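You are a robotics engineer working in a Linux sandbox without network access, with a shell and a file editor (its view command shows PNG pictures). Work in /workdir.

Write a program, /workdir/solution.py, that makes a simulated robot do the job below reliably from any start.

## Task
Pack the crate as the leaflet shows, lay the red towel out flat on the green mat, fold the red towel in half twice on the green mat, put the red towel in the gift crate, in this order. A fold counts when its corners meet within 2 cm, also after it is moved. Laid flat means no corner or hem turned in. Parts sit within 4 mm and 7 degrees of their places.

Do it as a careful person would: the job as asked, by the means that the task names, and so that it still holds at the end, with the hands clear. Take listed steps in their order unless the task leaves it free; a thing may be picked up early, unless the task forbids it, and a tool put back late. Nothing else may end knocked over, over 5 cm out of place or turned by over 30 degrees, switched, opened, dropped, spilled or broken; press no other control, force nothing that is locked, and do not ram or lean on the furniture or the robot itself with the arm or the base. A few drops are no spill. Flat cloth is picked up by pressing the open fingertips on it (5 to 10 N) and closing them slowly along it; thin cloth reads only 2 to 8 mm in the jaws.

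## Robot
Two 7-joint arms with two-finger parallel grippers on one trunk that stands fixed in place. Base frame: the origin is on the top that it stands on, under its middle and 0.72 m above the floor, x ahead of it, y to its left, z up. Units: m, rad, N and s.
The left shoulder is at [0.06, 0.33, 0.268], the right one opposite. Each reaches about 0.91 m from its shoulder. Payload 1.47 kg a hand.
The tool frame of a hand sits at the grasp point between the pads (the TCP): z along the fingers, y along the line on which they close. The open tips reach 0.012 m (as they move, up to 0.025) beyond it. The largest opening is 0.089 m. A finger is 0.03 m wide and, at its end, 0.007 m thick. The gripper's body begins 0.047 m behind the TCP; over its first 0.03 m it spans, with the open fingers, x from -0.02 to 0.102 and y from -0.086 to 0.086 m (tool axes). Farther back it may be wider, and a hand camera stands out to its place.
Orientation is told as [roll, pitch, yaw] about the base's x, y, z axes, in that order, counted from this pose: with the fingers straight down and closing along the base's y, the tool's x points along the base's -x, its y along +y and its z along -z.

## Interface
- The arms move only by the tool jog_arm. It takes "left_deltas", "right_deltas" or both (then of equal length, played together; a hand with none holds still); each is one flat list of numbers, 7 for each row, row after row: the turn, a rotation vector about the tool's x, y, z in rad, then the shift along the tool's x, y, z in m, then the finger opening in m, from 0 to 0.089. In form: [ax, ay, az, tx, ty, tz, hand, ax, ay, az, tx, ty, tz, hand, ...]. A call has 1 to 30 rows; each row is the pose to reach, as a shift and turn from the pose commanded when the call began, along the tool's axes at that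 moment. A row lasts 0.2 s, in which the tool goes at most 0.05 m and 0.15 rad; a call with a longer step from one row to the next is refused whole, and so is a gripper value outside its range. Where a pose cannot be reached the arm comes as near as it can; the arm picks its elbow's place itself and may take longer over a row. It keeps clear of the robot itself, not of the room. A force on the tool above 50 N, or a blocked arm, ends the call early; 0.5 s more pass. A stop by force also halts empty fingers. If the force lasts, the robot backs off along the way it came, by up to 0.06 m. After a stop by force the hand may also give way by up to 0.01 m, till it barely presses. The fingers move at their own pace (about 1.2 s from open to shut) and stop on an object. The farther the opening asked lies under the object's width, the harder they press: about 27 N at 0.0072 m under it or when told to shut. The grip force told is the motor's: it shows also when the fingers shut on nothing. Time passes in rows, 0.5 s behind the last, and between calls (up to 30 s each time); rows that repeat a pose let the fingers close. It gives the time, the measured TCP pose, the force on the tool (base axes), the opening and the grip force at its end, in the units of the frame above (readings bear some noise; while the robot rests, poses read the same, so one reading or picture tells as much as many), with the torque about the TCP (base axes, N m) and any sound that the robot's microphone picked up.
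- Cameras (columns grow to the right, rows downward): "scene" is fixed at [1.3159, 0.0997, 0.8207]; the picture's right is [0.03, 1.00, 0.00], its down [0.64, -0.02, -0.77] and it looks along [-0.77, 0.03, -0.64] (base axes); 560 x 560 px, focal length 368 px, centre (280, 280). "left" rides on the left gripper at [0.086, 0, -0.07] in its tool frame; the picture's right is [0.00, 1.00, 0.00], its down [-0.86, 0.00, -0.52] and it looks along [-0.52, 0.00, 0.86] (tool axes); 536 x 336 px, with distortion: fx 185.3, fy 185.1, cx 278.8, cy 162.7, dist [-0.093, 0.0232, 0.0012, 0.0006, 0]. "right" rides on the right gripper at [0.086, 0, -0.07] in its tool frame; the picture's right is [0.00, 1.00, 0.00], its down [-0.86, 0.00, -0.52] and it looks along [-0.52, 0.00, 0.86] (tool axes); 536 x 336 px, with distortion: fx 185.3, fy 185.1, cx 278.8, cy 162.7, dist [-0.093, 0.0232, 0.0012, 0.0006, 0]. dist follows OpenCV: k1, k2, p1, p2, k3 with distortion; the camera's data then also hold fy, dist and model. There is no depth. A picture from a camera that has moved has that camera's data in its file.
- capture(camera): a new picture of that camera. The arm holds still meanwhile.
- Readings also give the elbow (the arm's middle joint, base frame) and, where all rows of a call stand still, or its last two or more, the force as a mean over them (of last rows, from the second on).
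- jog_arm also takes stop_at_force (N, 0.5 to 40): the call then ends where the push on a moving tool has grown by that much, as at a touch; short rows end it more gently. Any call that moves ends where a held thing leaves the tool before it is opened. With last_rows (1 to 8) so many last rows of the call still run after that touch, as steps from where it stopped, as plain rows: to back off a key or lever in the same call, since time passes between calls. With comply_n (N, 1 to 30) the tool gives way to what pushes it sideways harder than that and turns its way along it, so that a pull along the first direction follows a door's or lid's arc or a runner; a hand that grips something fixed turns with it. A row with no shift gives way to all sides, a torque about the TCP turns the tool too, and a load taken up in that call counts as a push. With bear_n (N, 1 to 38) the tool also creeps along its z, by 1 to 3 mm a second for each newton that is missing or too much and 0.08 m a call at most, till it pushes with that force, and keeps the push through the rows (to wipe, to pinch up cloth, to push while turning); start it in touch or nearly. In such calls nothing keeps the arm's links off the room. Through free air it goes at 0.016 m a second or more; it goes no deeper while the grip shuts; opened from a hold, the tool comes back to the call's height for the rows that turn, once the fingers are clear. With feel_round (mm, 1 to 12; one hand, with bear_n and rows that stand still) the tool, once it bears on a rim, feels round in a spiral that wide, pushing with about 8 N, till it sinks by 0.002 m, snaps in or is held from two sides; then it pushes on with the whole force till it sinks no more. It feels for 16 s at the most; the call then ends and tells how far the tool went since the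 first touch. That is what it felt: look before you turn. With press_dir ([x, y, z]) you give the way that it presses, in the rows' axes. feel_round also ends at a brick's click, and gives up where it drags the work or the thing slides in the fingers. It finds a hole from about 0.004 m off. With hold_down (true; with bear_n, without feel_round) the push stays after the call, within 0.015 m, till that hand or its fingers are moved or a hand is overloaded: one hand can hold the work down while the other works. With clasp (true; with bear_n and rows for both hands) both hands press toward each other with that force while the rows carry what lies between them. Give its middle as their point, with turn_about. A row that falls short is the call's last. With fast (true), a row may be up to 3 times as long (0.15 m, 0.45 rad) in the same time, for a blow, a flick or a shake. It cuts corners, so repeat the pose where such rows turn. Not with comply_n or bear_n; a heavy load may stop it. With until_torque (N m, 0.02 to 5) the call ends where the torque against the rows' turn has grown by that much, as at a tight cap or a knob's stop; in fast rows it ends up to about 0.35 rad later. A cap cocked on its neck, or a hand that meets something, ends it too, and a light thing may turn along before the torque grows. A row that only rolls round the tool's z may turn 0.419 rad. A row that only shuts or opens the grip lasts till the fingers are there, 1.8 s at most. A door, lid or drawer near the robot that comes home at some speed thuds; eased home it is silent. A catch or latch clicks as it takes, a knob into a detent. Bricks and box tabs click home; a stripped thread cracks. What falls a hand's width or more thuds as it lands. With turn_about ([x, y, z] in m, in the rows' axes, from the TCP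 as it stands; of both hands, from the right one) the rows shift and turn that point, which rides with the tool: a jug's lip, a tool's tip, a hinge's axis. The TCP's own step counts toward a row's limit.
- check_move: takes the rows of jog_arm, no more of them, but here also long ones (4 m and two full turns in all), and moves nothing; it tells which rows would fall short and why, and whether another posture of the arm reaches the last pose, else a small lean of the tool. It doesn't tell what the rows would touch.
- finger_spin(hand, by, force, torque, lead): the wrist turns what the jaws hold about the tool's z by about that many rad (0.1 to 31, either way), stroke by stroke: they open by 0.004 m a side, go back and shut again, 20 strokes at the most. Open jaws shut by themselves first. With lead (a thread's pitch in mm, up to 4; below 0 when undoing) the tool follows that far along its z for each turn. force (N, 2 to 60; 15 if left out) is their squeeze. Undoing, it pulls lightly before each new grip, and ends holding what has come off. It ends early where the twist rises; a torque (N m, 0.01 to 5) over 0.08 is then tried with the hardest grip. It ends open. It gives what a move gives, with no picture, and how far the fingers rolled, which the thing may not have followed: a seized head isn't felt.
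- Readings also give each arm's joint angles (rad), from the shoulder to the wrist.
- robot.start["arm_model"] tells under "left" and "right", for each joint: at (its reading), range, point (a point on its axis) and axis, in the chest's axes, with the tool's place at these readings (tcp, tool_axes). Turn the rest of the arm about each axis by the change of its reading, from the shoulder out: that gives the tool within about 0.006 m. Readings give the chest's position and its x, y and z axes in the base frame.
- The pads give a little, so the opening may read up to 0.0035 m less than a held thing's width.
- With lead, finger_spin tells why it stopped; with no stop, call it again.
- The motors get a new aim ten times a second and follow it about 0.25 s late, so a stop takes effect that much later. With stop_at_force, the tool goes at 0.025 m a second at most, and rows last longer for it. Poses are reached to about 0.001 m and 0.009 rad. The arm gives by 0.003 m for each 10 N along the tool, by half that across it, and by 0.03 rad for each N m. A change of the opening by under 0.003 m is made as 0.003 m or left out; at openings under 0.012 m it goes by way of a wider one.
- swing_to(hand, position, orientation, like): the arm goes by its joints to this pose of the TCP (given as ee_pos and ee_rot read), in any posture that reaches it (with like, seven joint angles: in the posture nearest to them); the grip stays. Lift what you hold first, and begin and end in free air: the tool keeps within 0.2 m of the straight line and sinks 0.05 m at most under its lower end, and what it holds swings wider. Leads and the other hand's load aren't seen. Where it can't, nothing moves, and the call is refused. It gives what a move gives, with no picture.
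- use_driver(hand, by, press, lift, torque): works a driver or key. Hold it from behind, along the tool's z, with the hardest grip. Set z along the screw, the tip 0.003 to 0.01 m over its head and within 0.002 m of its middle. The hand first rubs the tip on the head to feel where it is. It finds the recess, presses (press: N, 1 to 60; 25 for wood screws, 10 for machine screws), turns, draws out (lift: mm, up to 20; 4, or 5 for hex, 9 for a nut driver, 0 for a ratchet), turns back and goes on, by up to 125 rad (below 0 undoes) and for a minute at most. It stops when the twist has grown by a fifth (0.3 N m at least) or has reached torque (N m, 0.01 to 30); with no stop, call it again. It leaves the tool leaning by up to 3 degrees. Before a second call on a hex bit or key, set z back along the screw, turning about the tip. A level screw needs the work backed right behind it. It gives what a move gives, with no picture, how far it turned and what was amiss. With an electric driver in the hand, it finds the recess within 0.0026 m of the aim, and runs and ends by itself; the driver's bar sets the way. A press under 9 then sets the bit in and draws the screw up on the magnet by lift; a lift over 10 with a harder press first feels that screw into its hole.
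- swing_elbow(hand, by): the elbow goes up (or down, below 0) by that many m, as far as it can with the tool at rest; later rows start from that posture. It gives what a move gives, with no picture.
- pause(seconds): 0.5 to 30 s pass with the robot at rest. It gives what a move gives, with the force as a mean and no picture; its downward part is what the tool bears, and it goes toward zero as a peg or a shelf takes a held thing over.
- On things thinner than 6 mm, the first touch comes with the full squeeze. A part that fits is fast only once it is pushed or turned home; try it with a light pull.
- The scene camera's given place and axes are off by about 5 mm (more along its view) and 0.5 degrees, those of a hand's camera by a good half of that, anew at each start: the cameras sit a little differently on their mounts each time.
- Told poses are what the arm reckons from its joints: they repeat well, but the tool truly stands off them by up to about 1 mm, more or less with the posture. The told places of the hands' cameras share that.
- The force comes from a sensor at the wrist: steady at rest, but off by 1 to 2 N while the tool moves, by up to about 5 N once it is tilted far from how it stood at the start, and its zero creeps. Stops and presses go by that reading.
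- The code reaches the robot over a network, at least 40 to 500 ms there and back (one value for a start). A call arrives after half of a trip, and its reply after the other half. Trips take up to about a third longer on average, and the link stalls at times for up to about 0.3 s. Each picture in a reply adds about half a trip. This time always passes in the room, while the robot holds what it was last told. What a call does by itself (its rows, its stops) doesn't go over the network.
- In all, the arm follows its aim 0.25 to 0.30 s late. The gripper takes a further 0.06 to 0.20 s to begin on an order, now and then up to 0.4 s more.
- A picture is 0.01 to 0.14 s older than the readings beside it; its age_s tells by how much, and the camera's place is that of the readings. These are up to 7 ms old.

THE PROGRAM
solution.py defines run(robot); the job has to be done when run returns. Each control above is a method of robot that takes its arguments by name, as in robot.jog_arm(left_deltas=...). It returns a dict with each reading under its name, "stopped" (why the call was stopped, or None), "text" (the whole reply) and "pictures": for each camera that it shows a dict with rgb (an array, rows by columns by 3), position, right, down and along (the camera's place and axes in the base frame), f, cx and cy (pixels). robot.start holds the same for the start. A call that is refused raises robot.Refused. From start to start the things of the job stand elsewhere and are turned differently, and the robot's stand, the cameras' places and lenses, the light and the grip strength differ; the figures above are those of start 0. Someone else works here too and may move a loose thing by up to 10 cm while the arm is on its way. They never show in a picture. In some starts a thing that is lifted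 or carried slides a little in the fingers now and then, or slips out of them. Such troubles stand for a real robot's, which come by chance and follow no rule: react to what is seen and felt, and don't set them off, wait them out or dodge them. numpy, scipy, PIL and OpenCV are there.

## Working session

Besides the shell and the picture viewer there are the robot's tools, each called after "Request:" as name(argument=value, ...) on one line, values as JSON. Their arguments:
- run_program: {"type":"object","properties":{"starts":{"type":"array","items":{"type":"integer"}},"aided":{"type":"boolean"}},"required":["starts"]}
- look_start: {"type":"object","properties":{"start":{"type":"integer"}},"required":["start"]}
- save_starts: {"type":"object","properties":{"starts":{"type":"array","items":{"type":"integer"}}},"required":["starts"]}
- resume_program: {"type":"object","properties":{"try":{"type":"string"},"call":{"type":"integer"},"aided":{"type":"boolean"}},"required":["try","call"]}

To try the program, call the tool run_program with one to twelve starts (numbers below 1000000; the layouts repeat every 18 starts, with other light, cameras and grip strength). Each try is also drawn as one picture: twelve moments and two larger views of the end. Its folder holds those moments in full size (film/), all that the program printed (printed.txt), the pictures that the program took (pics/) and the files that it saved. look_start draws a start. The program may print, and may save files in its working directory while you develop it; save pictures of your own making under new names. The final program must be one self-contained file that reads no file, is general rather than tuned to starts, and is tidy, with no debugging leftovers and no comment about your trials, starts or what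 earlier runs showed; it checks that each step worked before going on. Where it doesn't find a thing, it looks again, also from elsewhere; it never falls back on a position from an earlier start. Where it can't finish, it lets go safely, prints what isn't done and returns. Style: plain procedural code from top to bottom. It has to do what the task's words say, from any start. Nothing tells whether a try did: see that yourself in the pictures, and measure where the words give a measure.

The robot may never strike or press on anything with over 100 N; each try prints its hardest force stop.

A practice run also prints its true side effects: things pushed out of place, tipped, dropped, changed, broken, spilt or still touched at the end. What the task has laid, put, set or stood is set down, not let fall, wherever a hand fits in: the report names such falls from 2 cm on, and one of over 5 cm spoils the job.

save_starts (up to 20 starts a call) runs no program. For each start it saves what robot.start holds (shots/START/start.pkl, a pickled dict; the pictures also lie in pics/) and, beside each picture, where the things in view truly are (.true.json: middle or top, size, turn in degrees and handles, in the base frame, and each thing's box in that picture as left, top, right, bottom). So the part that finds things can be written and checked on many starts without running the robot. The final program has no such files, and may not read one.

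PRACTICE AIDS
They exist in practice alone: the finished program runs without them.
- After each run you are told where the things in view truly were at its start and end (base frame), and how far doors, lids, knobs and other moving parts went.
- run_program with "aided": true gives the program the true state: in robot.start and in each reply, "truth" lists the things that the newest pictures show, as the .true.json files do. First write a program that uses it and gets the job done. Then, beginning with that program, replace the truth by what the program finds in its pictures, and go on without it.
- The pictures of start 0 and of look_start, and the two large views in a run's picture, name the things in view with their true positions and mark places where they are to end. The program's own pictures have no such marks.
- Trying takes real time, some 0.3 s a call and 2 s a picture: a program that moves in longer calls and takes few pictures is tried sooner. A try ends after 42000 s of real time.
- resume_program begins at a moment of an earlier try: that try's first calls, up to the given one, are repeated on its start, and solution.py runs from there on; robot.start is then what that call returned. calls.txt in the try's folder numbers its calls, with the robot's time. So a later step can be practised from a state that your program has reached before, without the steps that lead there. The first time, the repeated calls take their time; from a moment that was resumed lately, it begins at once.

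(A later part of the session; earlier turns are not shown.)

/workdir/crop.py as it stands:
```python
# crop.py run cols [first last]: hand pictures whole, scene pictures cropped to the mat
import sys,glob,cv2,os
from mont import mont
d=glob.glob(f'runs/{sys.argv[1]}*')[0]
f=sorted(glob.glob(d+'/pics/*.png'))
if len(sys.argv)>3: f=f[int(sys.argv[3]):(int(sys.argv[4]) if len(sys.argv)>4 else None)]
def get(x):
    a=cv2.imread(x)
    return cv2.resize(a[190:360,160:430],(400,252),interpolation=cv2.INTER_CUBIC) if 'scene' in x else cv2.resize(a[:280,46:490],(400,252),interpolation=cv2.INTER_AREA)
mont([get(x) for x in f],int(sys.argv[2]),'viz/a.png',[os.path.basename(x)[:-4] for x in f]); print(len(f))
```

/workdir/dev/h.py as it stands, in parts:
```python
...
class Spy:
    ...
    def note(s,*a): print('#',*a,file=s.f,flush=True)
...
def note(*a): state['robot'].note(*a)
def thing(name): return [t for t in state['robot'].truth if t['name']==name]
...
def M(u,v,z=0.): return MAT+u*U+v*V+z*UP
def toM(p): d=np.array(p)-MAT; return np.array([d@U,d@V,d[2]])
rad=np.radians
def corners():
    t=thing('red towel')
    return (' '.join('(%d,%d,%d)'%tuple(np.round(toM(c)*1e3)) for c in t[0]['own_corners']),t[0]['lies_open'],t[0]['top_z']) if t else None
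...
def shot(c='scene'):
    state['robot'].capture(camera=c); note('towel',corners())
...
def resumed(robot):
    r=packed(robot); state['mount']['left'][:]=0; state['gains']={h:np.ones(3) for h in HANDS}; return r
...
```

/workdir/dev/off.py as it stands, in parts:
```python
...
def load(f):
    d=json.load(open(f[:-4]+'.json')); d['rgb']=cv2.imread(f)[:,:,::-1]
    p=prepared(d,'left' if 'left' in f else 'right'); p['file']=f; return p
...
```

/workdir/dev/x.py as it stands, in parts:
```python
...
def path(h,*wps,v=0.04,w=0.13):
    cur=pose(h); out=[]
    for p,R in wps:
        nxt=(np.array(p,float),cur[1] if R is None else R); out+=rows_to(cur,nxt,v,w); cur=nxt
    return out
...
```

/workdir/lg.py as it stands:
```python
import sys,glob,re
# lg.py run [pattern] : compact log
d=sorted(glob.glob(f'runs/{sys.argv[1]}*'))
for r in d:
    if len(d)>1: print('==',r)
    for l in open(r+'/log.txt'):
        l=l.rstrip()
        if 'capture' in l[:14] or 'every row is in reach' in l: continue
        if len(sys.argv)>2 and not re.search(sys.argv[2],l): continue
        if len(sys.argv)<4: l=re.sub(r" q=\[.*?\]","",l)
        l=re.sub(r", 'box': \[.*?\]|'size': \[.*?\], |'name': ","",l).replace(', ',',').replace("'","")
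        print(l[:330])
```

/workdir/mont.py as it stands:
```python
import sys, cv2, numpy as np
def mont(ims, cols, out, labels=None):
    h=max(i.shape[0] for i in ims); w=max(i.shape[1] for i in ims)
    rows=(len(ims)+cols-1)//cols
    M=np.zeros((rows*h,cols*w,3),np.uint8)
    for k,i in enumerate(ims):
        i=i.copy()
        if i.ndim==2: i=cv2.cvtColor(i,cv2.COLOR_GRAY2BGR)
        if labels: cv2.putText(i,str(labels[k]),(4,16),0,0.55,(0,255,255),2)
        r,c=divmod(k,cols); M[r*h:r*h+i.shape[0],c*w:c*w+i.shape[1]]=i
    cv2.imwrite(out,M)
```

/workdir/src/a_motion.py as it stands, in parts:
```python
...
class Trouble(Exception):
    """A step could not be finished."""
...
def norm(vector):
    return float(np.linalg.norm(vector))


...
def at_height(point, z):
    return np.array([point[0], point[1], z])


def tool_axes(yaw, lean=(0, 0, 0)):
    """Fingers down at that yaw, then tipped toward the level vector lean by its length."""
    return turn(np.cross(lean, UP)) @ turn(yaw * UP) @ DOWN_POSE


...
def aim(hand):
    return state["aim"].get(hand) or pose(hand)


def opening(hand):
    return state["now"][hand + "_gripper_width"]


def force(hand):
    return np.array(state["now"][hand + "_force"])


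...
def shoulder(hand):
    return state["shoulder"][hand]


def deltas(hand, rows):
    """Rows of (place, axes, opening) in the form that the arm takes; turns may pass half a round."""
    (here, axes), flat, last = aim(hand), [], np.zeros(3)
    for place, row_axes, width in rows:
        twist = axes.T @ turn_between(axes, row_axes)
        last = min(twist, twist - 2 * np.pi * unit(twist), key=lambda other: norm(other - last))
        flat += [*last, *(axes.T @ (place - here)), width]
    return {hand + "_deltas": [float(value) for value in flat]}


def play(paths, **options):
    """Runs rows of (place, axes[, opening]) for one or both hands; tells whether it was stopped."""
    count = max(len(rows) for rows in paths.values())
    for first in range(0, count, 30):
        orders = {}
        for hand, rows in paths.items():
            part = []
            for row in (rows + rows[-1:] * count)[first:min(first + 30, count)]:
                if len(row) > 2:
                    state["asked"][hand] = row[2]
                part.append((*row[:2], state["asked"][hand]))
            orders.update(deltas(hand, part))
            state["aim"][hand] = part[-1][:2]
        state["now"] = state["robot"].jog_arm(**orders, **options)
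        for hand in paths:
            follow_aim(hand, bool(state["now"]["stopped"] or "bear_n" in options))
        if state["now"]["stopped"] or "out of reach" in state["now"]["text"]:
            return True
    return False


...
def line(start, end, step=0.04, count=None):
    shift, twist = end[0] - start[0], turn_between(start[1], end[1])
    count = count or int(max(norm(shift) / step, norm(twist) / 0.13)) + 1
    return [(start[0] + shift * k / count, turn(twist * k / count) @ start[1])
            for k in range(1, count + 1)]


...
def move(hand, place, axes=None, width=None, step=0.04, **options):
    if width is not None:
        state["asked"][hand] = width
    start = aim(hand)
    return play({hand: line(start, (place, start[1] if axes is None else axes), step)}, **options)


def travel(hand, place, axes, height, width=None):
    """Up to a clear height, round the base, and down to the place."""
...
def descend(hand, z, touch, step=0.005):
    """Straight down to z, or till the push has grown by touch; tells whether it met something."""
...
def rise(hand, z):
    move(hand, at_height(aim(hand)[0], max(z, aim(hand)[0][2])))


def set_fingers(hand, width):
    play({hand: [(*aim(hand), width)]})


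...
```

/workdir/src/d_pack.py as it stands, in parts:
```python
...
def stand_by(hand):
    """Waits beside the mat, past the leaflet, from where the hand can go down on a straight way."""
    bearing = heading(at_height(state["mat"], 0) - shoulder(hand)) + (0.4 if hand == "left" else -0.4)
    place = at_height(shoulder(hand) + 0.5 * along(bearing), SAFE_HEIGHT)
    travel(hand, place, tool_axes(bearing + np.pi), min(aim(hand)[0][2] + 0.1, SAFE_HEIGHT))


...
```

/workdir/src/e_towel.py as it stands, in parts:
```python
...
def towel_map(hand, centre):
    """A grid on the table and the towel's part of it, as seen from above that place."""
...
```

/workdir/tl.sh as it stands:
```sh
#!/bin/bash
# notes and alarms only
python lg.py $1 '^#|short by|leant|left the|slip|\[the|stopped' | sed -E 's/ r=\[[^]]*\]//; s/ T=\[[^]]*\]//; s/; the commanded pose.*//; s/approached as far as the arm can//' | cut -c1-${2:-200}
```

Request:
resume_program(try="042_start4", call=145, aided=true)

```text
start 4: the program ran to its end; ended at 393 s after 33 calls; force stops 0; side effects: none; picture: runs/049_start4/film.png
truly, at the start (base frame, m): long divider middle [0.544, 0.056, 0.031], turned -135.0 degrees; short divider middle [0.47, 0.067, 0.031], turned -135.0 degrees; short divider middle [0.428, 0.11, 0.031], turned -135.0 degrees; greeting board middle [0.527, 0.166, 0.049], turned 135.0 degrees; tea tin middle [0.633, 0.214, 0.035], turned 68.0 degrees; candle tin middle [0.66, 0.045, 0.031], turned -8.0 degrees; cocoa tin middle [0.594, 0.297, 0.033], turned 142.0 degrees; red towel middle [0.341, 0.31, 0.024], its own corners [[0.371, 0.285, 0.006], [0.25, 0.334, 0.004], [0.396, 0.256, 0.041], [0.481, 0.24, 0.004]], 23% lying open; green mat top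 [0.29, 0.368, 0.003], turned 135.0 degrees; gift crate top [0.064, 0.686, 0.005], turned 135.0 degrees; gift crate leaflet middle [0.378, -0.112, 0.133], turned 135.0 degrees
truly, at the end (base frame, m): long divider middle [0.544, 0.056, 0.031], turned -135.0 degrees; short divider middle [0.47, 0.067, 0.031], turned -135.0 degrees; short divider middle [0.428, 0.11, 0.031], turned -135.0 degrees; greeting board middle [0.527, 0.166, 0.049], turned 135.0 degrees; tea tin middle [0.633, 0.214, 0.035], turned 68.0 degrees; candle tin middle [0.66, 0.045, 0.031], turned -8.0 degrees; cocoa tin middle [0.594, 0.297, 0.033], turned 142.0 degrees; red towel middle [0.386, 0.296, 0.01], its own corners [[0.289, 0.33, 0.004], [0.273, 0.323, 0.004], [0.27, 0.322, 0.005], [0.28, 0.316, 0.019]], 25% lying open; green mat top [0.29, 0.368, 0.003], turned 135.0 degrees; gift crate top [0.064, 0.686, 0.005], turned 135.0 degrees; gift crate leaflet middle [0.378, -0.112, 0.133], turned 135.0 degrees
```

```bash
cd /workdir && ./tl.sh 049 | grep -v 'as much as'; python crop.py 049 4 1
```

```text
# swept left 0.0191 [-1.3  3.3  6.8] 0.4
4 jog_a t=322.6 (4) l n=1 p=[0.3697,0.3262,0.0425] F=[0.6,0.5,0.1] w=0.0188 g=0.0  [stopped in row 1 (left hand): the held thing left the tool
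# swept left 0.0059 [-0.5 -0.6  5.3] 4.8
# towel ((-13,132,2) (-19,146,1) (-12,-91,1) (-22,-70,25),0.46,0.04)
# swept right 0.0073 [-0.8 -0.7  6.8] 24.1
# towel ((-18,134,3) (-19,146,1) (-18,-93,1) (-30,-74,22),0.44,0.039)
# towel ((-30,-62,48) (-19,-63,41) (-21,-81,42) (-32,-100,56),0.12,0.184)
# towel ((-30,-62,48) (-19,-63,41) (-21,-81,42) (-32,-100,56),0.12,0.184)
# towel ((-28,-43,1) (-21,-68,1) (-22,-83,1) (-33,-100,6),0.17,0.11)
# towel ((-26,-28,1) (-20,-45,1) (-18,-48,2) (-30,-44,18),0.25,0.038)
# fold ((-26,-28,1) (-20,-44,1) (-18,-47,2) (-30,-44,16),0.25,0.036)
# towel ((-26,-28,1) (-20,-44,1) (-18,-47,2) (-30,-44,16),0.25,0.036)
8
```

View /workdir/viz/a.png

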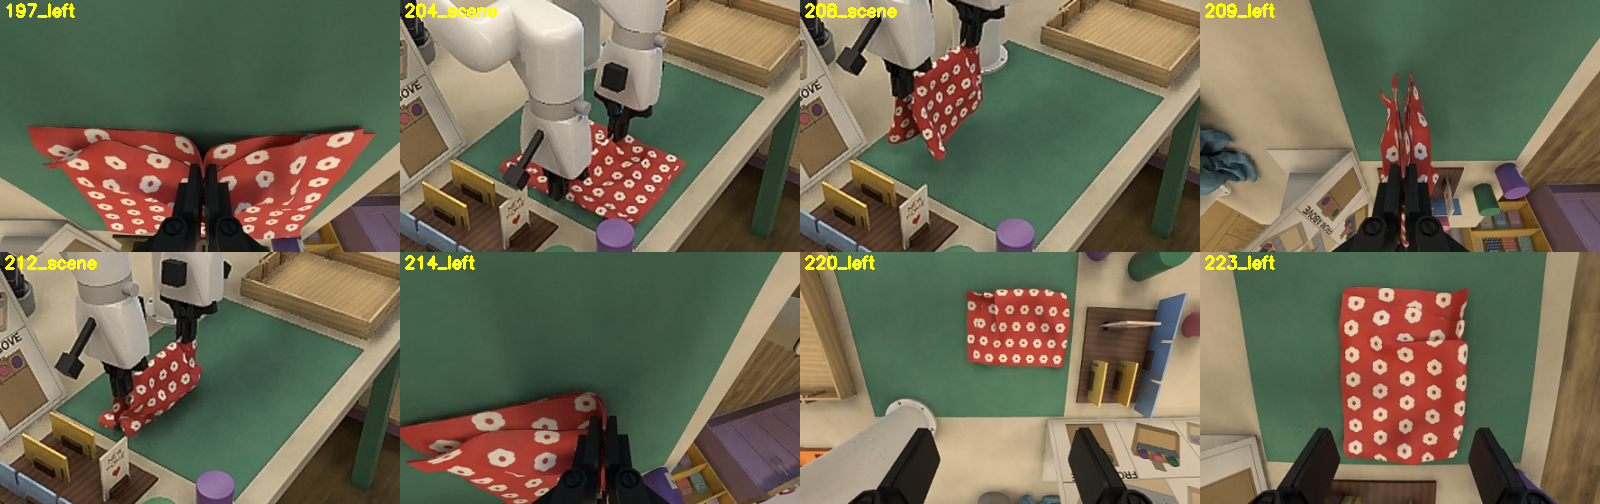

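```bash
cd /workdir && tail -4 runs/049_start4/calls.txt | cut -c1-150; grep -n 'fold\|towel' runs/042_start4/log.txt | tail -8 | cut -c1-150; cat >> dev/h.py <<'EOF'
def ext(w): return np.interp(w,[0.015,0.03,0.045,0.06,0.075,0.089],[0.025,0.0247,0.0235,0.0212,0.0172,0.0121])
def spread():
    c=np.array(thing('red towel')[0]['own_corners']); return round(1e3*max(norm(a-b) for a in c for b in c))
def sweep(hand,middle,axes,span,end=0.0,shift=np.zeros(3),press=7):
    tips=lambda w,z: at_height(middle+(span-w)/2*shift,z)-ext(w)*axes[:,2]
    travel(hand,tips(span,0.03),axes,0.12,span); descend(hand,0.015,3,step=0.0015)
    z=(aim(hand)[0]+ext(span)*axes[:,2])[2]
    ws=np.r_[[span]*3,np.linspace(span,end,int((span-end)/0.005)+1)[1:],[end]*2]
    play({hand:[(tips(w,z),axes,w) for w in ws]},bear_n=press); note('swept',hand,opening(hand),force(hand),state['now'][hand+'_grip_force'])
    rise(hand,0.045)
EOF
cat > solution.py <<'EOF'
import sys; sys.path.insert(0,'/workdir')
from dev.h import *
@guarded
def run(robot):
    r=resumed(robot); h='left'
    cells,cloth=towel_map(h,M(-0.1,0.0)); P=np.array([toM(p) for p in cells[cloth]]); lo,hi=np.percentile(P,1,0),np.percentile(P,99,0); note(lo,hi,corners())
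    u=(lo[0]+hi[0])/2; e=np.percentile(P[abs(P[:,0]-u)<0.02,1],99)
    ax=tool_axes(rad(135),-0.08*V)
    sweep(h,M(u,e-0.016),ax,0.05,0.0,-V); shot(h)
    move(h,M(u,0.02,0.2),step=0.02); r.pause(seconds=1); shot(); shot(h); note(spread())
    travel(h,M(0.385,0.0,0.21),ax,0.21); r.pause(seconds=1); shot()
    move(h,M(0.385,0.0,0.15),step=0.015); shot()
    move(h,M(0.385,0.115,0.036),step=0.012); shot()
    play({h:[(*aim(h),0.03)]}); rise(h,0.15); shot(h); note(spread())
    cells,cloth=towel_map(h,M(0.385,0.06))
EOF
```

```text
175 388.1 s swing_elbow
176 388.4 s capture
177 392.2 s jog_arm
178 392.4 s capture
13:# towel ('(168,163,1) (-191,160,1) (-190,-118,6) (164,-106,19)', 0.91, 0.026)
19:# towel ('(-11,152,30) (-17,156,30) (-12,-118,36) (35,-106,45)', 0.07, 0.23)
21:# towel ('(-11,152,30) (-17,156,30) (-12,-118,36) (37,-106,45)', 0.07, 0.23)
27:# towel ('(30,156,2) (24,160,1) (23,-118,1) (33,-114,15)', 0.18, 0.161)
31:# towel ('(-24,165,2) (-29,168,1) (-18,-112,1) (-25,-103,22)', 0.48, 0.033)
40:# fold ('(-24,165,2) (-29,168,1) (-18,-112,1) (-25,-103,23)', 0.51, 0.026)
```

Request:
resume_program(try="049_start4", call=178, aided=true)

```text
start 4: the program ran to its end; ended at 441 s after 25 calls; force stops 0; side effects: none; picture: runs/050_start4/film.png
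truly, at the start (base frame, m): long divider middle [0.544, 0.056, 0.031], turned -135.0 degrees; short divider middle [0.47, 0.067, 0.031], turned -135.0 degrees; short divider middle [0.428, 0.11, 0.031], turned -135.0 degrees; greeting board middle [0.527, 0.166, 0.049], turned 135.0 degrees; tea tin middle [0.633, 0.214, 0.035], turned 68.0 degrees; candle tin middle [0.66, 0.045, 0.031], turned -8.0 degrees; cocoa tin middle [0.594, 0.297, 0.033], turned 142.0 degrees; red towel middle [0.341, 0.31, 0.024], its own corners [[0.371, 0.285, 0.006], [0.25, 0.334, 0.004], [0.396, 0.256, 0.041], [0.481, 0.24, 0.004]], 23% lying open; green mat top [0.29, 0.368, 0.003], turned 135.0 degrees; gift crate top [0.064, 0.686, 0.005], turned 135.0 degrees; gift crate leaflet middle [0.378, -0.112, 0.133], turned 135.0 degrees
truly, at the end (base frame, m): long divider middle [0.544, 0.056, 0.031], turned -135.0 degrees; short divider middle [0.47, 0.067, 0.031], turned -135.0 degrees; short divider middle [0.428, 0.11, 0.031], turned -135.0 degrees; greeting board middle [0.527, 0.166, 0.049], turned 135.0 degrees; tea tin middle [0.633, 0.214, 0.035], turned 68.0 degrees; candle tin middle [0.66, 0.045, 0.031], turned -8.0 degrees; cocoa tin middle [0.594, 0.297, 0.033], turned 142.0 degrees; red towel middle [0.075, 0.692, 0.015], its own corners [[-0.019, 0.741, 0.008], [-0.036, 0.694, 0.006], [-0.038, 0.685, 0.006], [-0.026, 0.687, 0.023]], 24% lying open; green mat top [0.29, 0.368, 0.003], turned 135.0 degrees; gift crate top [0.064, 0.686, 0.005], turned 135.0 degrees; gift crate middle [0.032, 0.654, 0.021], turned 135.0 degrees; gift crate leaflet middle [0.378, -0.112, 0.133], turned 135.0 degrees
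```

```bash
cd /workdir && ./tl.sh 050 | grep -v 'as much as'; python crop.py 050 4 1
```

```text
# [-0.2131 -0.0495  0.002 ] [-0.0166  0.0919  0.002 ] ((-26,-28,1) (-20,-44,1) (-18,-47,2) (-30,-44,16),0.25,0.036)
# swept left 0.0069 [3.7 4.  9. ] 21.2
# towel ((-26,-28,1) (-21,-48,1) (-21,-52,2) (-30,-45,16),0.23,0.045)
# towel ((-31,23,64) (-38,13,44) (-44,7,41) (-43,-21,64),0.12,0.199)
# towel ((-31,23,64) (-38,13,44) (-43,6,41) (-42,-21,64),0.12,0.199)
# 45
# towel ((469,5,78) (462,-5,57) (456,-12,55) (456,-40,78),0.12,0.212)
# towel ((469,8,18) (462,-3,3) (457,-11,3) (459,-36,18),0.11,0.152)
# towel ((484,45,5) (463,-1,3) (458,-8,3) (451,1,19),0.22,0.049)
# towel ((482,45,5) (461,0,3) (456,-8,3) (449,2,20),0.24,0.043)
# 59
9
```

View /workdir/viz/a.png

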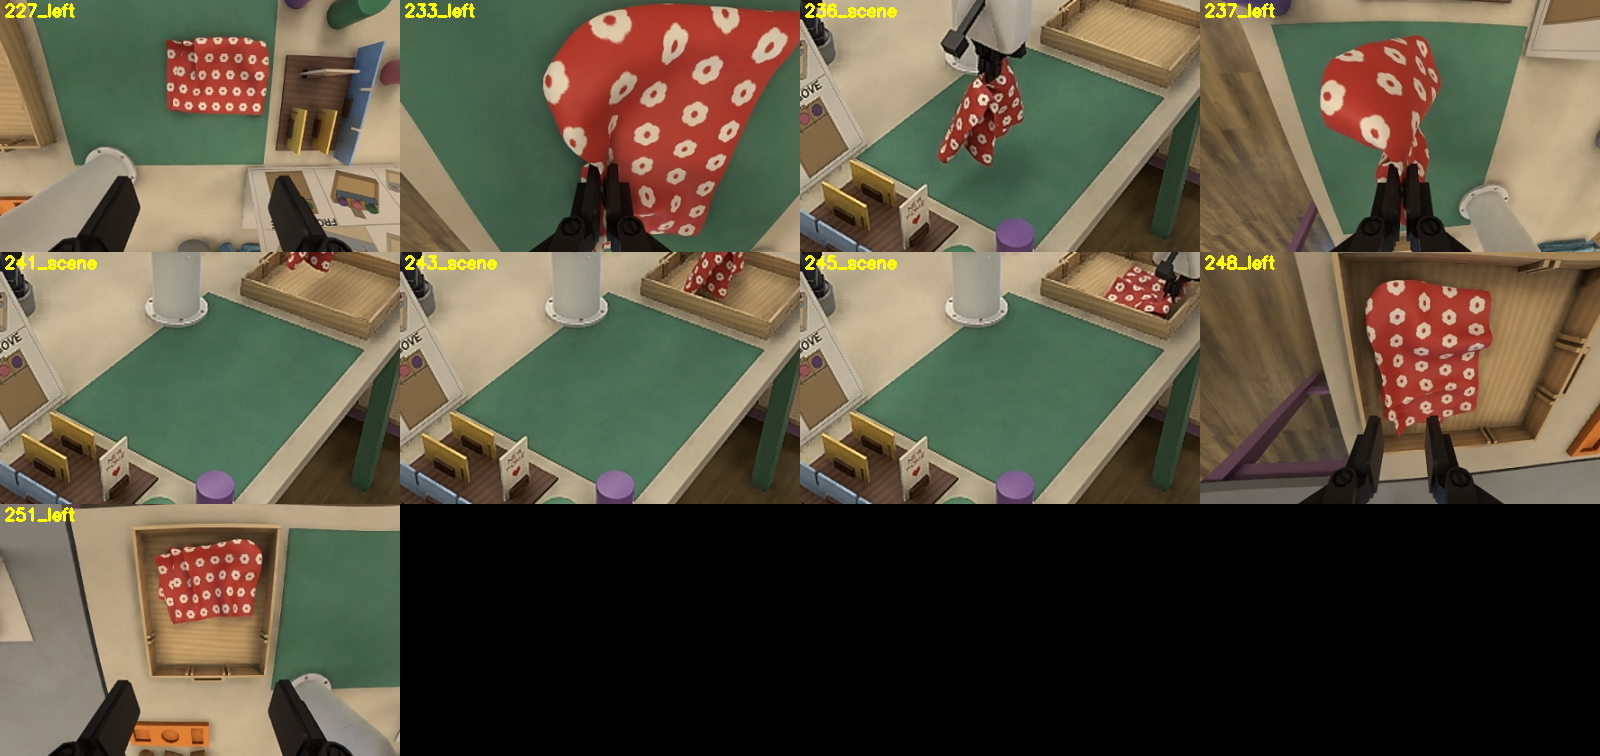

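```bash
cd /workdir && cat > solution.py <<'EOF'
import sys; sys.path.insert(0,'/workdir')
from dev.h import *
@guarded
def run(robot):
    r=resumed(robot); h='right'
    travel('left',M(0.2,0.1,0.25),tool_axes(rad(-135)),0.25)
    c=M(-0.025,-0.103,0.01); stand_by(h)
    for yaw,tl in ((135,0.0),(225,0.3),(315,0.0)):
        ax=tool_axes(rad(yaw),tl*V)
        travel(h,c-0.06*ax[:,2]-0.03*ax[:,0],ax,0.15,OPEN); shot(h)
    ax=tool_axes(rad(135))
    travel(h,M(-0.03,-0.10,0.07),ax,0.1,0.0); descend(h,0.01,8,step=0.002); play({h:[aim(h)]*8},bear_n=10); shot(h); rise(h,0.08); shot(h)
    move(h,M(-0.045,-0.07,0.06)); descend(h,0.01,3,step=0.002); z=aim(h)[0][2]
    play({h:line(aim(h),(at_height(M(-0.01,-0.135),z),ax),0.006)},bear_n=2); rise(h,0.08); shot(h)
EOF
```

```text
(no output)
```

Request:
resume_program(try="042_start4", call=145, aided=true)

```text
start 4: the program ran to its end; ended at 321 s after 4 calls; force stops 0; side effects: none; picture: runs/051_start4/film.png
truly, at the start (base frame, m): long divider middle [0.544, 0.056, 0.031], turned -135.0 degrees; short divider middle [0.47, 0.067, 0.031], turned -135.0 degrees; short divider middle [0.428, 0.11, 0.031], turned -135.0 degrees; greeting board middle [0.527, 0.166, 0.049], turned 135.0 degrees; tea tin middle [0.633, 0.214, 0.035], turned 68.0 degrees; candle tin middle [0.66, 0.045, 0.031], turned -8.0 degrees; cocoa tin middle [0.594, 0.297, 0.033], turned 142.0 degrees; red towel middle [0.341, 0.31, 0.024], its own corners [[0.371, 0.285, 0.006], [0.25, 0.334, 0.004], [0.396, 0.256, 0.041], [0.481, 0.24, 0.004]], 23% lying open; green mat top [0.29, 0.368, 0.003], turned 135.0 degrees; gift crate top [0.064, 0.686, 0.005], turned 135.0 degrees; gift crate leaflet middle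 [0.378, -0.112, 0.133], turned 135.0 degrees
truly, at the end (base frame, m): long divider middle [0.544, 0.056, 0.031], turned -135.0 degrees; short divider middle [0.47, 0.067, 0.031], turned -135.0 degrees; short divider middle [0.428, 0.11, 0.031], turned -135.0 degrees; greeting board middle [0.527, 0.166, 0.049], turned 135.0 degrees; tea tin middle [0.633, 0.214, 0.035], turned 68.0 degrees; candle tin middle [0.66, 0.045, 0.031], turned -8.0 degrees; cocoa tin middle [0.594, 0.297, 0.033], turned 142.0 degrees; red towel middle [0.389, 0.305, 0.005], its own corners [[0.424, 0.468, 0.005], [0.429, 0.466, 0.004], [0.224, 0.276, 0.004], [0.235, 0.278, 0.026]], 51% lying open; green mat top [0.29, 0.368, 0.003], turned 135.0 degrees; gift crate top [0.064, 0.686, 0.005], turned 135.0 degrees; gift crate middle [0.032, 0.654, 0.021], turned 135.0 degrees; gift crate leaflet middle [0.378, -0.112, 0.133], turned 135.0 degrees
```

```bash
cd /workdir && ./tl.sh 051 | grep -v 'as much as'; python crop.py 051 3 1
```

```text
4 jog_a t=321.3 (2) r n=15 p=[0.2215,0.2917,0.1564] F=[-0.2,-0.3,0.5] w=0.0888 g=0.1  [right hand out of reach,: row 13 (row 13: the arm would meet the other arm; short by 0.012 m and 0.052 rad)]
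# FAILED Trouble(the right arm could not go where it was sent) [(run,10),(travel,188)]Traceback (most recent call last):
  File "/workdir/crop.py", line 10, in <module>
    mont([get(x) for x in f],int(sys.argv[2]),'viz/a.png',[os.path.basename(x)[:-4] for x in f]); print(len(f))
    ~~~~^^^^^^^^^^^^^^^^^^^^^^^^^^^^^^^^^^^^^^^^^^^^^^^^^^^^^^^^^^^^^^^^^^^^^^^^^^^^^^^^^^^^^^^^
  File "/workdir/mont.py", line 3, in mont
    h=max(i.shape[0] for i in ims); w=max(i.shape[1] for i in ims)
ValueError: max() iterable argument is empty
```

View /workdir/viz/a.png

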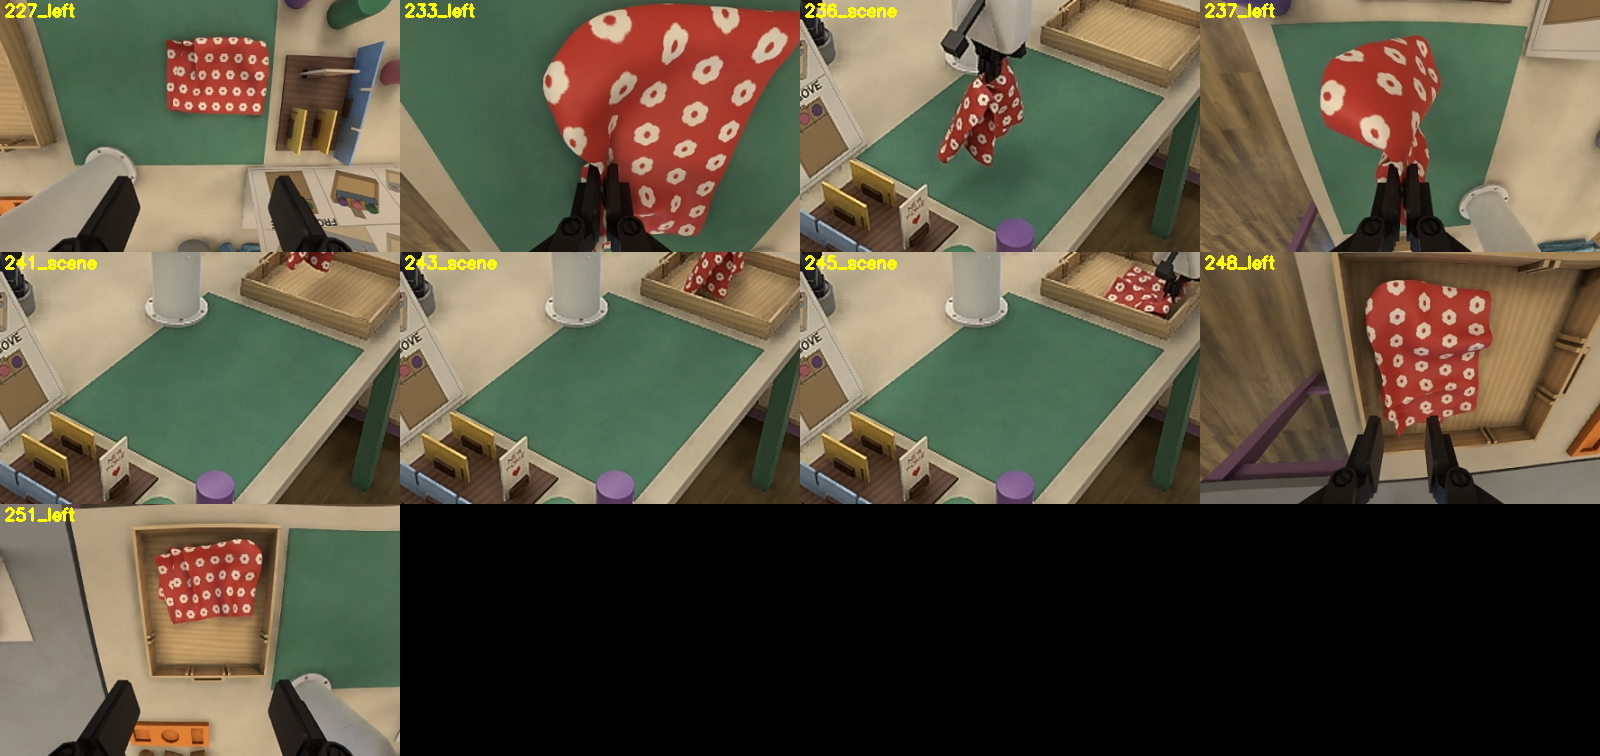

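```bash
cd /workdir && sed -i 's/^import sys,glob,cv2,os$/import sys,glob,cv2,os\nif os.path.exists("viz\/a.png"): os.remove("viz\/a.png")/' crop.py && cat > solution.py <<'EOF'
import sys; sys.path.insert(0,'/workdir')
from dev.h import *
@guarded
def run(robot):
    r=resumed(robot); h='left'
    c=M(-0.025,-0.103,0.01)
    for yaw,tl in ((135,0.0),(225,0.0)):
        ax=tool_axes(rad(yaw),tl*V)
        travel(h,c-0.04*ax[:,2]-0.02*ax[:,0],ax,0.12,OPEN); shot(h)
    ax=tool_axes(rad(225))
    travel(h,M(-0.03,-0.10,0.07),ax,0.1,0.0); descend(h,0.01,8,step=0.002); play({h:[aim(h)]*8},bear_n=10); shot(h); rise(h,0.08); set_fingers(h,OPEN); shot(h)
    move(h,M(-0.045,-0.07,0.06),width=0.0); descend(h,0.01,3,step=0.002); z=aim(h)[0][2]
    play({h:line(aim(h),(at_height(M(-0.01,-0.125),z),ax),0.006)},bear_n=2); rise(h,0.08); set_fingers(h,OPEN); shot(h)
EOF
```

```text
(no output)
```

Request:
resume_program(try="042_start4", call=145, aided=true)

```text
start 4: the program ran to its end; ended at 317 s after 1 calls; force stops 0; side effects: none; picture: runs/052_start4/film.png
truly, at the start (base frame, m): long divider middle [0.544, 0.056, 0.031], turned -135.0 degrees; short divider middle [0.47, 0.067, 0.031], turned -135.0 degrees; short divider middle [0.428, 0.11, 0.031], turned -135.0 degrees; greeting board middle [0.527, 0.166, 0.049], turned 135.0 degrees; tea tin middle [0.633, 0.214, 0.035], turned 68.0 degrees; candle tin middle [0.66, 0.045, 0.031], turned -8.0 degrees; cocoa tin middle [0.594, 0.297, 0.033], turned 142.0 degrees; red towel middle [0.341, 0.31, 0.024], its own corners [[0.371, 0.285, 0.006], [0.25, 0.334, 0.004], [0.396, 0.256, 0.041], [0.481, 0.24, 0.004]], 23% lying open; green mat top [0.29, 0.368, 0.003], turned 135.0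 degrees; gift crate top [0.064, 0.686, 0.005], turned 135.0 degrees; gift crate leaflet middle [0.378, -0.112, 0.133], turned 135.0 degrees
truly, at the end (base frame, m): long divider middle [0.544, 0.056, 0.031], turned -135.0 degrees; short divider middle [0.47, 0.067, 0.031], turned -135.0 degrees; short divider middle [0.428, 0.11, 0.031], turned -135.0 degrees; greeting board middle [0.527, 0.166, 0.049], turned 135.0 degrees; tea tin middle [0.633, 0.214, 0.035], turned 68.0 degrees; candle tin middle [0.66, 0.045, 0.031], turned -8.0 degrees; cocoa tin middle [0.594, 0.297, 0.033], turned 142.0 degrees; red towel middle [0.389, 0.305, 0.005], its own corners [[0.424, 0.468, 0.005], [0.429, 0.466, 0.004], [0.224, 0.276, 0.004], [0.235, 0.278, 0.026]], 51% lying open; green mat top [0.29, 0.368, 0.003], turned 135.0 degrees; gift crate top [0.059, 0.678, 0.005], turned 135.0 degrees; gift crate leaflet middle [0.378, -0.112, 0.133], turned 135.0 degrees; gift crate middle [0.027, 0.646, 0.021], turned 135.0 degrees
```

```bash
cd /workdir && ./tl.sh 052 | grep -v 'as much as'; python crop.py 052 3 1
```

```text
1 jog_a t=316.9 (3) l n=15 p=[0.2209,0.2926,0.0535] F=[0.5,0.4,0.4] w=0.0888 g=0.1  [the left forearm leant on something,up to 20 N,stops so far: 1,stopped in row 15 (left hand): the arm was blocked
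# FAILED Trouble(the left arm could not go where it was sent) [(run,9),(travel,188)]Traceback (most recent call last):
  File "/workdir/crop.py", line 11, in <module>
    mont([get(x) for x in f],int(sys.argv[2]),'viz/a.png',[os.path.basename(x)[:-4] for x in f]); print(len(f))
    ~~~~^^^^^^^^^^^^^^^^^^^^^^^^^^^^^^^^^^^^^^^^^^^^^^^^^^^^^^^^^^^^^^^^^^^^^^^^^^^^^^^^^^^^^^^^
  File "/workdir/mont.py", line 3, in mont
    h=max(i.shape[0] for i in ims); w=max(i.shape[1] for i in ims)
ValueError: max() iterable argument is empty
```

View /workdir/viz/a.png

```text
The path /workdir/viz/a.png does not exist. Please provide a valid path.
```

```bash
cd /workdir && head -1 runs/052_start4/log.txt | cut -c1-330; cat dev/kin.py | head -40; python - <<'EOF'
import pickle,numpy as np
np.set_printoptions(precision=3,suppress=True)
m=pickle.load(open('/workdir/shots/0/start.pkl','rb'))['arm_model']['left']
for k in m: print(k,np.array(m[k]).round(3).tolist())
EOF
ls runs/052_start4/film | tail -3
```

```text
1 jog_a t=316.9 (3) l n=15 p=[0.2209, 0.2926, 0.0535] r=[0.007, -0.006, 2.348] F=[0.5, 0.4, 0.4] T=[-0.07, 0.06, 0.0] w=0.0888 g=0.1 q=[1.01, -1.98, -1.46, 3.17, -1.44, 1.98, 0.25]  ['the left forearm leant on something, up to 20 N', 'stops so far: 1', 'stopped in row 15 (left hand): the arm was blocked; the commanded pose is no
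import numpy as np, cv2
UP=np.array([0,0,1.]); R0=np.diag([-1.,1,-1])
ARM={}
def turn(v): return cv2.Rodrigues(np.asarray(v,float))[0]
def rotvec(R):
    from scipy.spatial.transform import Rotation
    return Rotation.from_matrix(R).as_rotvec()
def load_arms(start):
    chest=np.array(start['chest position'])
    for h in('left','right'):
        m=start['arm_model'][h]
        ARM[h]=dict(at=np.array(m['at']),rng=np.array(m['range']),pt=np.array(m['point'])+chest,ax=np.array([a/np.linalg.norm(a) for a in np.array(m['axis'])]),
                    tcp=np.array(m['tcp'])+chest,R=np.array(m['tool_axes']).T)
def fk(h,q):
    m=ARM[h]; R=np.eye(3); t=np.zeros(3); P=np.empty((7,3)); A=np.empty((7,3))
    for i in range(7):
        P[i]=R@m['pt'][i]+t; A[i]=R@m['ax'][i]
        R=R@turn(m['ax'][i]*(q[i]-m['at'][i])); t=P[i]-R@m['pt'][i]
    return R@m['tcp']+t,R@m['R'],P,A
def ik(h,p,R,q,keep=1.0,iters=40):
    m=ARM[h]; q=np.array(q,float)
    for _ in range(iters):
        t,Rt,P,A=fk(h,q)
        e=np.r_[p-t,0.3*cv2.Rodrigues(R@Rt.T)[0].ravel(),-0.02*keep*q[2]]
        J=np.vstack([np.cross(A,t-P).T,0.3*A.T,[0,0,0.02*keep,0,0,0,0]])
        d=np.linalg.solve(J.T@J+1e-4*np.eye(7),J.T@e)
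        q+=d*min(1,0.4/np.abs(d).max()) if np.abs(d).max()>0 else 0
        q[:6]=np.clip(q[:6],m['rng'][:6,0]+.02,m['rng'][:6,1]-.02)
        if np.abs(d).max()<2e-3: break
    return q,np.linalg.norm(e[:6])
def posture(h,p,R):
    s=ARM[h]['pt'][0]; w=p-0.247*R[:,2]-s
    head=np.arctan2(w[1],w[0]); sg=np.sign(ARM[h]['ax'][0,2])
    q=np.array([sg*head,0.0,0,1.9,0,1.2,0])
    Rt=fk(h,q)[1]; A=fk(h,q)[3]
    x=R[:,0]-np.dot(R[:,0],A[6])*A[6]
    q[6]=np.arctan2(np.cross(Rt[:,0],x)@A[6],Rt[:,0]@x)
    q,e=ik(h,p,R,q)
    q[6]=(q[6]+np.pi)%(2*np.pi)-np.pi
    return q,e
at [-1.045, -0.36, 0.535, 2.125, 0.186, 1.335, 2.558]
range [[-3.054, 3.054], [-2.025, 2.059], [-3.054, 3.054], [-0.052, 3.159], [-3.054, 3.054], [-1.658, 3.107], [-3.054, 3.054]]
point [[0.06, 0.33, 0.0], [0.06, 0.33, 0.0], [0.008, 0.241, 0.274], [0.053, 0.264, 0.29], [0.353, 0.445, 0.284], [0.353, 0.445, 0.284], [0.417, 0.487, 0.187]]
axis [[0.0, 0.0, -1.0], [-0.865, 0.502, 0.0], [0.177, 0.305, -0.936], [-0.505, 0.844, 0.179], [-0.811, -0.535, 0.235], [-0.551, 0.835, 0.0], [0.001, 0.0, 1.0]]
09_317s.png
10_317s.png
11_317s.pngTraceback (most recent call last):
  File "<stdin>", line 4, in <module>
numpy._core._exceptions._UFuncOutputCastingError: Cannot cast ufunc 'multiply' output from dtype('float64') to dtype('bool') with casting rule 'same_kind'
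```

```bash
cd /workdir && python - <<'EOF'
import cv2,glob
f=sorted(glob.glob('runs/052_start4/film/*'))
a=cv2.imread(f[-1]); print(a.shape,f[-3:])
cv2.imwrite('viz/a.png',cv2.resize(a,None,fx=700/a.shape[1],fy=700/a.shape[1]))
EOF
```

```text
(400, 640, 3) ['runs/052_start4/film/09_317s.png', 'runs/052_start4/film/10_317s.png', 'runs/052_start4/film/11_317s.png']
```

View /workdir/viz/a.png

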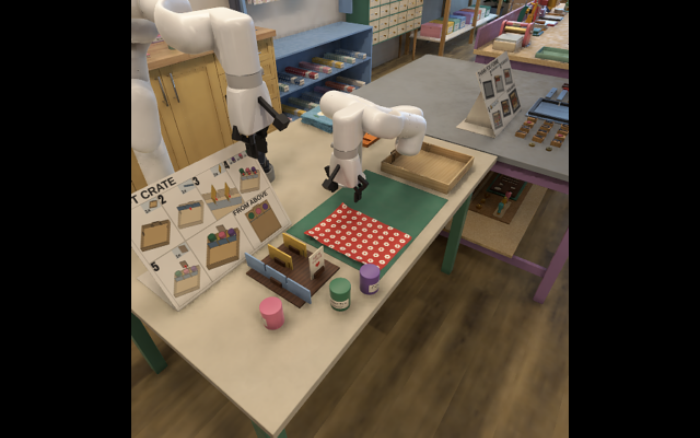

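```bash
cd /workdir && ls runs | tail -28 | tr '\n' ' '; ls runs/031*; for r in 031 032 033 034; do echo == $r; cat runs/${r}*/solution.py 2>/dev/null | tail -n +3 | cut -c1-200 | head -24; grep -h '^# towel' runs/${r}*/log.txt | tail -2; done
```

```text
028_start4 029_start0 029_start2 030_start0 030_start2 030_start4 031_start2 032_start4 033_start4 034_start4 035_start4 036_start4 037_start4 038_start4 039_start4 040_start4 041_start4 042_start4 043_start4 044_start4 045_start4 046_start4 047_start4 048_start4 049_start4 050_start4 051_start4 052_start4 calls.txt
film
film.png
log.txt
pics
printed.txt
solution.py
== 031
def shake(v,n=3,hands=HANDS):
    play({h:[(aim(h)[0]+s*v,aim(h)[1]) for s in [1,0]*n+[0]] for h in hands},fast=True)
@guarded
def run(robot):
    r=packed(robot)
    hold_out(M(-0.18,0.05,0.36),U+0.2*V,0.34,0.8); shot()
    note('up'); shake(0.1*UP); shot()
    note('side'); shake(0.1*V); shot()
    note('right high'); carry({'right':(M(-0.15,0.0,0.5),along_hem('right',(0,1.0))),'left':(M(0.0,0.15,0.23),along_hem('left'))}); shot()
    note('shake'); shake(0.08*UP); shot()
    hold_out(M(-0.18,0.05,0.36),U+0.2*V,0.34,0.8); shot()
# towel ('(-10,150,206) (-168,6,493) (-101,77,258) (-121,13,66)', 0.13, 0.505)
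# towel ('(147,117,334) (-198,55,356) (43,115,256) (163,84,93)', 0.2, 0.37)
== 032
@guarded
def run(robot):
    r=packed(robot); state['mount']['left'][:]=0; state['gains']={h:np.ones(3) for h in HANDS}
    hold_out(M(-0.17,0.08,0.34),U+0.1*V,0.33,0.8)
    D=tighten(0.33,0.39)
    hold_out(M(-0.17,0.12,0.26),U+0.2*V,D,0.9); shot()
    hold_out(M(-0.17,-0.12,0.15),U+0.2*V,D,0.2,-0.25,step=0.02); shot()
    let_go(); park('right')
    cells,cloth=towel_map('left',M(0.0,0.04)); note('first',corners())
    P=peaks(cells,cloth); note([mm(p[0]) for p in P])
    a=max(P,key=lambda p:p[0]@(V-0.6*U)); b=max(P,key=lambda p:p[0]@(V+0.6*U))
    pinch('left',*b,-U); pinch('right',*a,U); shot('left'); shot('right')
    D=norm(aim('left')[0]-aim('right')[0])
    hold_out(M(-0.16,0.05,0.34),U+0.1*V,0.33,0.8)
    D=tighten(0.33,0.39); shot()
    hold_out(M(-0.16,0.2,0.35),U+0.1*V,D,1.15); hold_out(M(-0.16,0.2,0.28),U+0.1*V,D,1.15); shot()
    hold_out(M(-0.16,-0.03,0.06),U,D,0.3,-0.25,step=0.02); shot()
    hold_out(M(-0.16,-0.075,0.035),U,D,0.1,-0.35,step=0.01); shot()
    let_go(); park('right'); cells,cloth=towel_map('left',M(0.0,0.04)); note('end',corners()); note([mm(p[0]) for p in peaks(cells,cloth)])
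# towel ('(187,193,235) (-178,126,254) (-176,60,32) (192,159,1)', 0.21, 0.271)
# towel ('(187,-52,126) (-180,-119,144) (-158,-8,1) (147,133,1)', 0.63, 0.169)
== 033
@guarded
def run(robot):
    r=packed(robot); state['mount']['left'][:]=0; state['gains']={h:np.ones(3) for h in HANDS}
    hold_out(M(-0.17,0.08,0.34),U+0.1*V,0.33,0.8)
    D=tighten(0.33,0.39)
    hold_out(M(-0.17,0.17,0.3),U+0.2*V,D,1.1); hold_out(M(-0.17,0.17,0.25),U+0.2*V,D,1.1); shot()
    hold_out(M(-0.17,0.0,0.11),U+0.2*V,D,0.6,step=0.02); hold_out(M(-0.17,-0.13,0.11),U+0.2*V,D,0.2,-0.25,step=0.02); shot()
    let_go(); park('right')
    cells,cloth=towel_map('left',M(0.0,0.04)); note('first',corners())
    P=peaks(cells,cloth); note([mm(p[0]) for p in P])
    a=max(P,key=lambda p:p[0]@(V-0.6*U)); b=max(P,key=lambda p:p[0]@(V+0.6*U))
    pinch('left',*b,-U); pinch('right',*a,U); shot('left'); shot('right')
    D=norm(aim('left')[0]-aim('right')[0])
    hold_out(M(-0.16,0.05,0.34),U+0.1*V,0.33,0.8)
    D=tighten(0.33,0.39); shot()
    hold_out(M(-0.16,0.2,0.35),U+0.1*V,D,1.15); hold_out(M(-0.16,0.2,0.28),U+0.1*V,D,1.15); shot()
    hold_out(M(-0.16,-0.03,0.06),U,D,0.3,-0.25,step=0.02); shot()
    hold_out(M(-0.16,-0.075,0.035),U,D,0.1,-0.35,step=0.01); shot()
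    let_go(); park('right'); cells,cloth=towel_map('left',M(0.0,0.04)); note('end',corners()); note([mm(p[0]) for p in peaks(cells,cloth)])
# towel ('(187,243,226) (-178,175,245) (-179,124,16) (184,236,-33)', 0.19, 0.259)
# towel ('(187,-63,87) (-178,-129,104) (-181,27,1) (134,158,1)', 0.69, 0.129)
== 034
@guarded
def run(robot):
    r=packed(robot); state['mount']['left'][:]=0; state['gains']={h:np.ones(3) for h in HANDS}
    stand_by('right')
    cells,cloth=towel_map('left',M(0.0,0.04)); note('first',corners())
    P=peaks(cells,cloth); note([mm(p[0]) for p in P])
    a=max(P,key=lambda p:p[0]@(V-0.6*U)); b=max(P,key=lambda p:p[0]@(V+0.6*U))
    pinch('left',*b,-U); pinch('right',*a,U); shot('left'); shot('right')
    D=norm(aim('left')[0]-aim('right')[0])
    hold_out(M(-0.16,0.05,0.34),U+0.1*V,0.33,0.8)
    D=tighten(0.33,0.39); shot()
    hold_out(M(-0.16,0.2,0.35),U+0.1*V,D,1.15); hold_out(M(-0.16,0.2,0.28),U+0.1*V,D,1.15); shot()
    hold_out(M(-0.16,-0.03,0.06),U,D,0.3,-0.25,step=0.02); shot()
    hold_out(M(-0.16,-0.075,0.035),U,D,0.1,-0.35,step=0.01); shot()
    let_go(); stand_by('right'); cells,cloth=towel_map('left',M(0.0,0.04)); note('end',corners()); note([mm(p[0]) for p in peaks(cells,cloth)])
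# towel ('(188,198,-2) (-199,184,-1) (-155,-19,27) (162,-29,21)', 0.84, 0.057)
# towel ('(188,154,1) (-208,153,1) (-156,-69,2) (163,-72,8)', 0.86, 0.034)
```

```bash
cd /workdir && python - <<'EOF'
import re
p='src/a_motion.py'; s=open(p).read()
s=s.replace('''    count = max(len(rows) for rows in paths.values())
    for first in range(0, count, 30):''','''    if any(cramped(hand, *row[:2]) and not cramped(hand, *aim(hand)) for hand in paths for row in paths[hand]):
        raise Trouble("a hand would come too near its own base")
    count = max(len(rows) for rows in paths.values())
    for first in range(0, count, 30):''')
s=s.replace('''def deltas(hand, rows):''','''def cramped(hand, place, axes):
    """Whether a pose brings the wrist so near the shoulder that the elbow has to swing down."""
    return norm(place - 0.247 * axes[:, 2] - shoulder(hand)) < 0.2


def deltas(hand, rows):''')
open(p,'w').write(s)
EOF
cat runs/030_start2/solution.py | tail -n +3 | cut -c1-220; sed -n '36,44p' runs/030_start2/calls.txt | cut -c1-100; ./tl.sh 030_start2 | tail -12
```

```text
@guarded
def run(robot):
    r=bare(robot)
    pts=towel_map('left',M(0,0.02)); c=pts.mean(0); pts=pts[np.linalg.norm((pts-shoulder('left'))[:,:2],axis=1)>0.24]; tip=pts[np.argmax((pts-c)@(-U))]
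    d=unit(c-tip); pinch('left',tip+0.02*d,heading(d),0.06); note(mm(pose('left')[0]),opening('left'))
    travel('left',at_height(state['hanging'],0.87),level_hand('left',1.55),0.5); state['now']=r.pause(seconds=3.0)
    L=take_lowest('right'); note('LENGTH',L,opening('right'),mm(pose('right')[0])); shot('right')
    D=L+0.015
    hold_out(M(-0.21,0.08,0.36),U+0.5*V,D,0.9); hold_out(M(-0.21,0.08,0.24),U+0.5*V,D,0.9); shot()
    hold_out(M(-0.21,-0.11,0.07),U+0.2*V,D,0.3,-0.2,step=0.02)
    set_fingers('left',0.05)
    for k in range(3):
        pts=towel_map('left',M(0.0,0.06)); note('laid',corners())
        A=pose('right')[0]; dist=np.linalg.norm((pts-A)[:,:2],axis=1); pts=pts[(dist>0.3)&(dist<0.40)]
        w=unit(U+0.2*V); n=unit(V-0.2*U); tip=pts[np.argmax(pts@(0.35*w+0.94*n))]
        near=pts[np.linalg.norm(pts-tip,axis=1)<0.04]; d=unit(near.mean(0)-tip); note('corner',mm(tip),norm((tip-A)[:2]),d@U,d@V)
        if pinch('left',tip+0.012*d,heading(d),0.05): break
    note(opening('left')); shot('left')
    carry({'right':(M(-0.14,0.0,0.2),along_hem('right',(0,0.5))),'left':(M(-0.06,0.08,0.5),along_hem('left'))}); shot()
    hold_out(M(-0.16,0.05,0.36),U+0.1*V,0.3,0.8); shot()
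    D=tighten(0.3,0.39); shot()
    hold_out(M(-0.16,0.19,0.35),U+0.1*V,D,1.15); hold_out(M(-0.16,0.19,0.28),U+0.1*V,D,1.15); shot()
    hold_out(M(-0.16,-0.03,0.06),U,D,0.3,-0.25,step=0.02); shot()
    hold_out(M(-0.16,-0.07,0.035),U,D,0.3,-0.35,step=0.01); shot()
    play({h:[(*aim(h),0.025)] for h in HANDS}); shot()
    carry({'left':(aim('left')[0]+0.1*UP+0.02*V,aim('left')[1]),'right':(aim('right')[0]+0.1*UP,aim('right')[1])})
    park('right'); towel_map('left',M(0.0,0.04)); note('end',corners())
36 78.3 s capture
37 82.4 s jog_arm
38 84.3 s jog_arm
39 90.6 s jog_arm
40 91.5 s jog_arm
41 91.6 s capture
42 95.7 s jog_arm
43 95.9 s capture
44 98.4 s jog_arm
# pinched 0.0019 21.4
# 0.0019
# towel ((25,96,19) (-231,-106,61) (-113,115,1) (189,-69,15),0.52,0.082)
# towel ((-67,78,471) (-161,5,192) (-33,135,321) (-36,144,242),0.15,0.479)
# towel ((131,80,332) (-180,57,354) (24,91,185) (130,68,94),0.2,0.37)
# taut 0.36000000000000004 1.446091541207813
# towel ((192,86,333) (-179,56,355) (46,87,215) (112,41,142),0.19,0.376)
# towel ((185,226,254) (-180,197,277) (40,226,136) (120,197,49),0.19,0.288)
# towel ((187,-36,34) (-180,-28,53) (47,95,1) (116,117,7),0.37,0.07)
# towel ((187,-78,9) (-180,-67,29) (52,59,1) (112,110,15),0.4,0.046)
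# towel ((194,-78,3) (-162,-73,33) (50,52,1) (113,109,15),0.41,0.036)
# end ((202,-60,3) (-170,-86,14) (51,52,1) (113,109,15),0.41,0.036)
```

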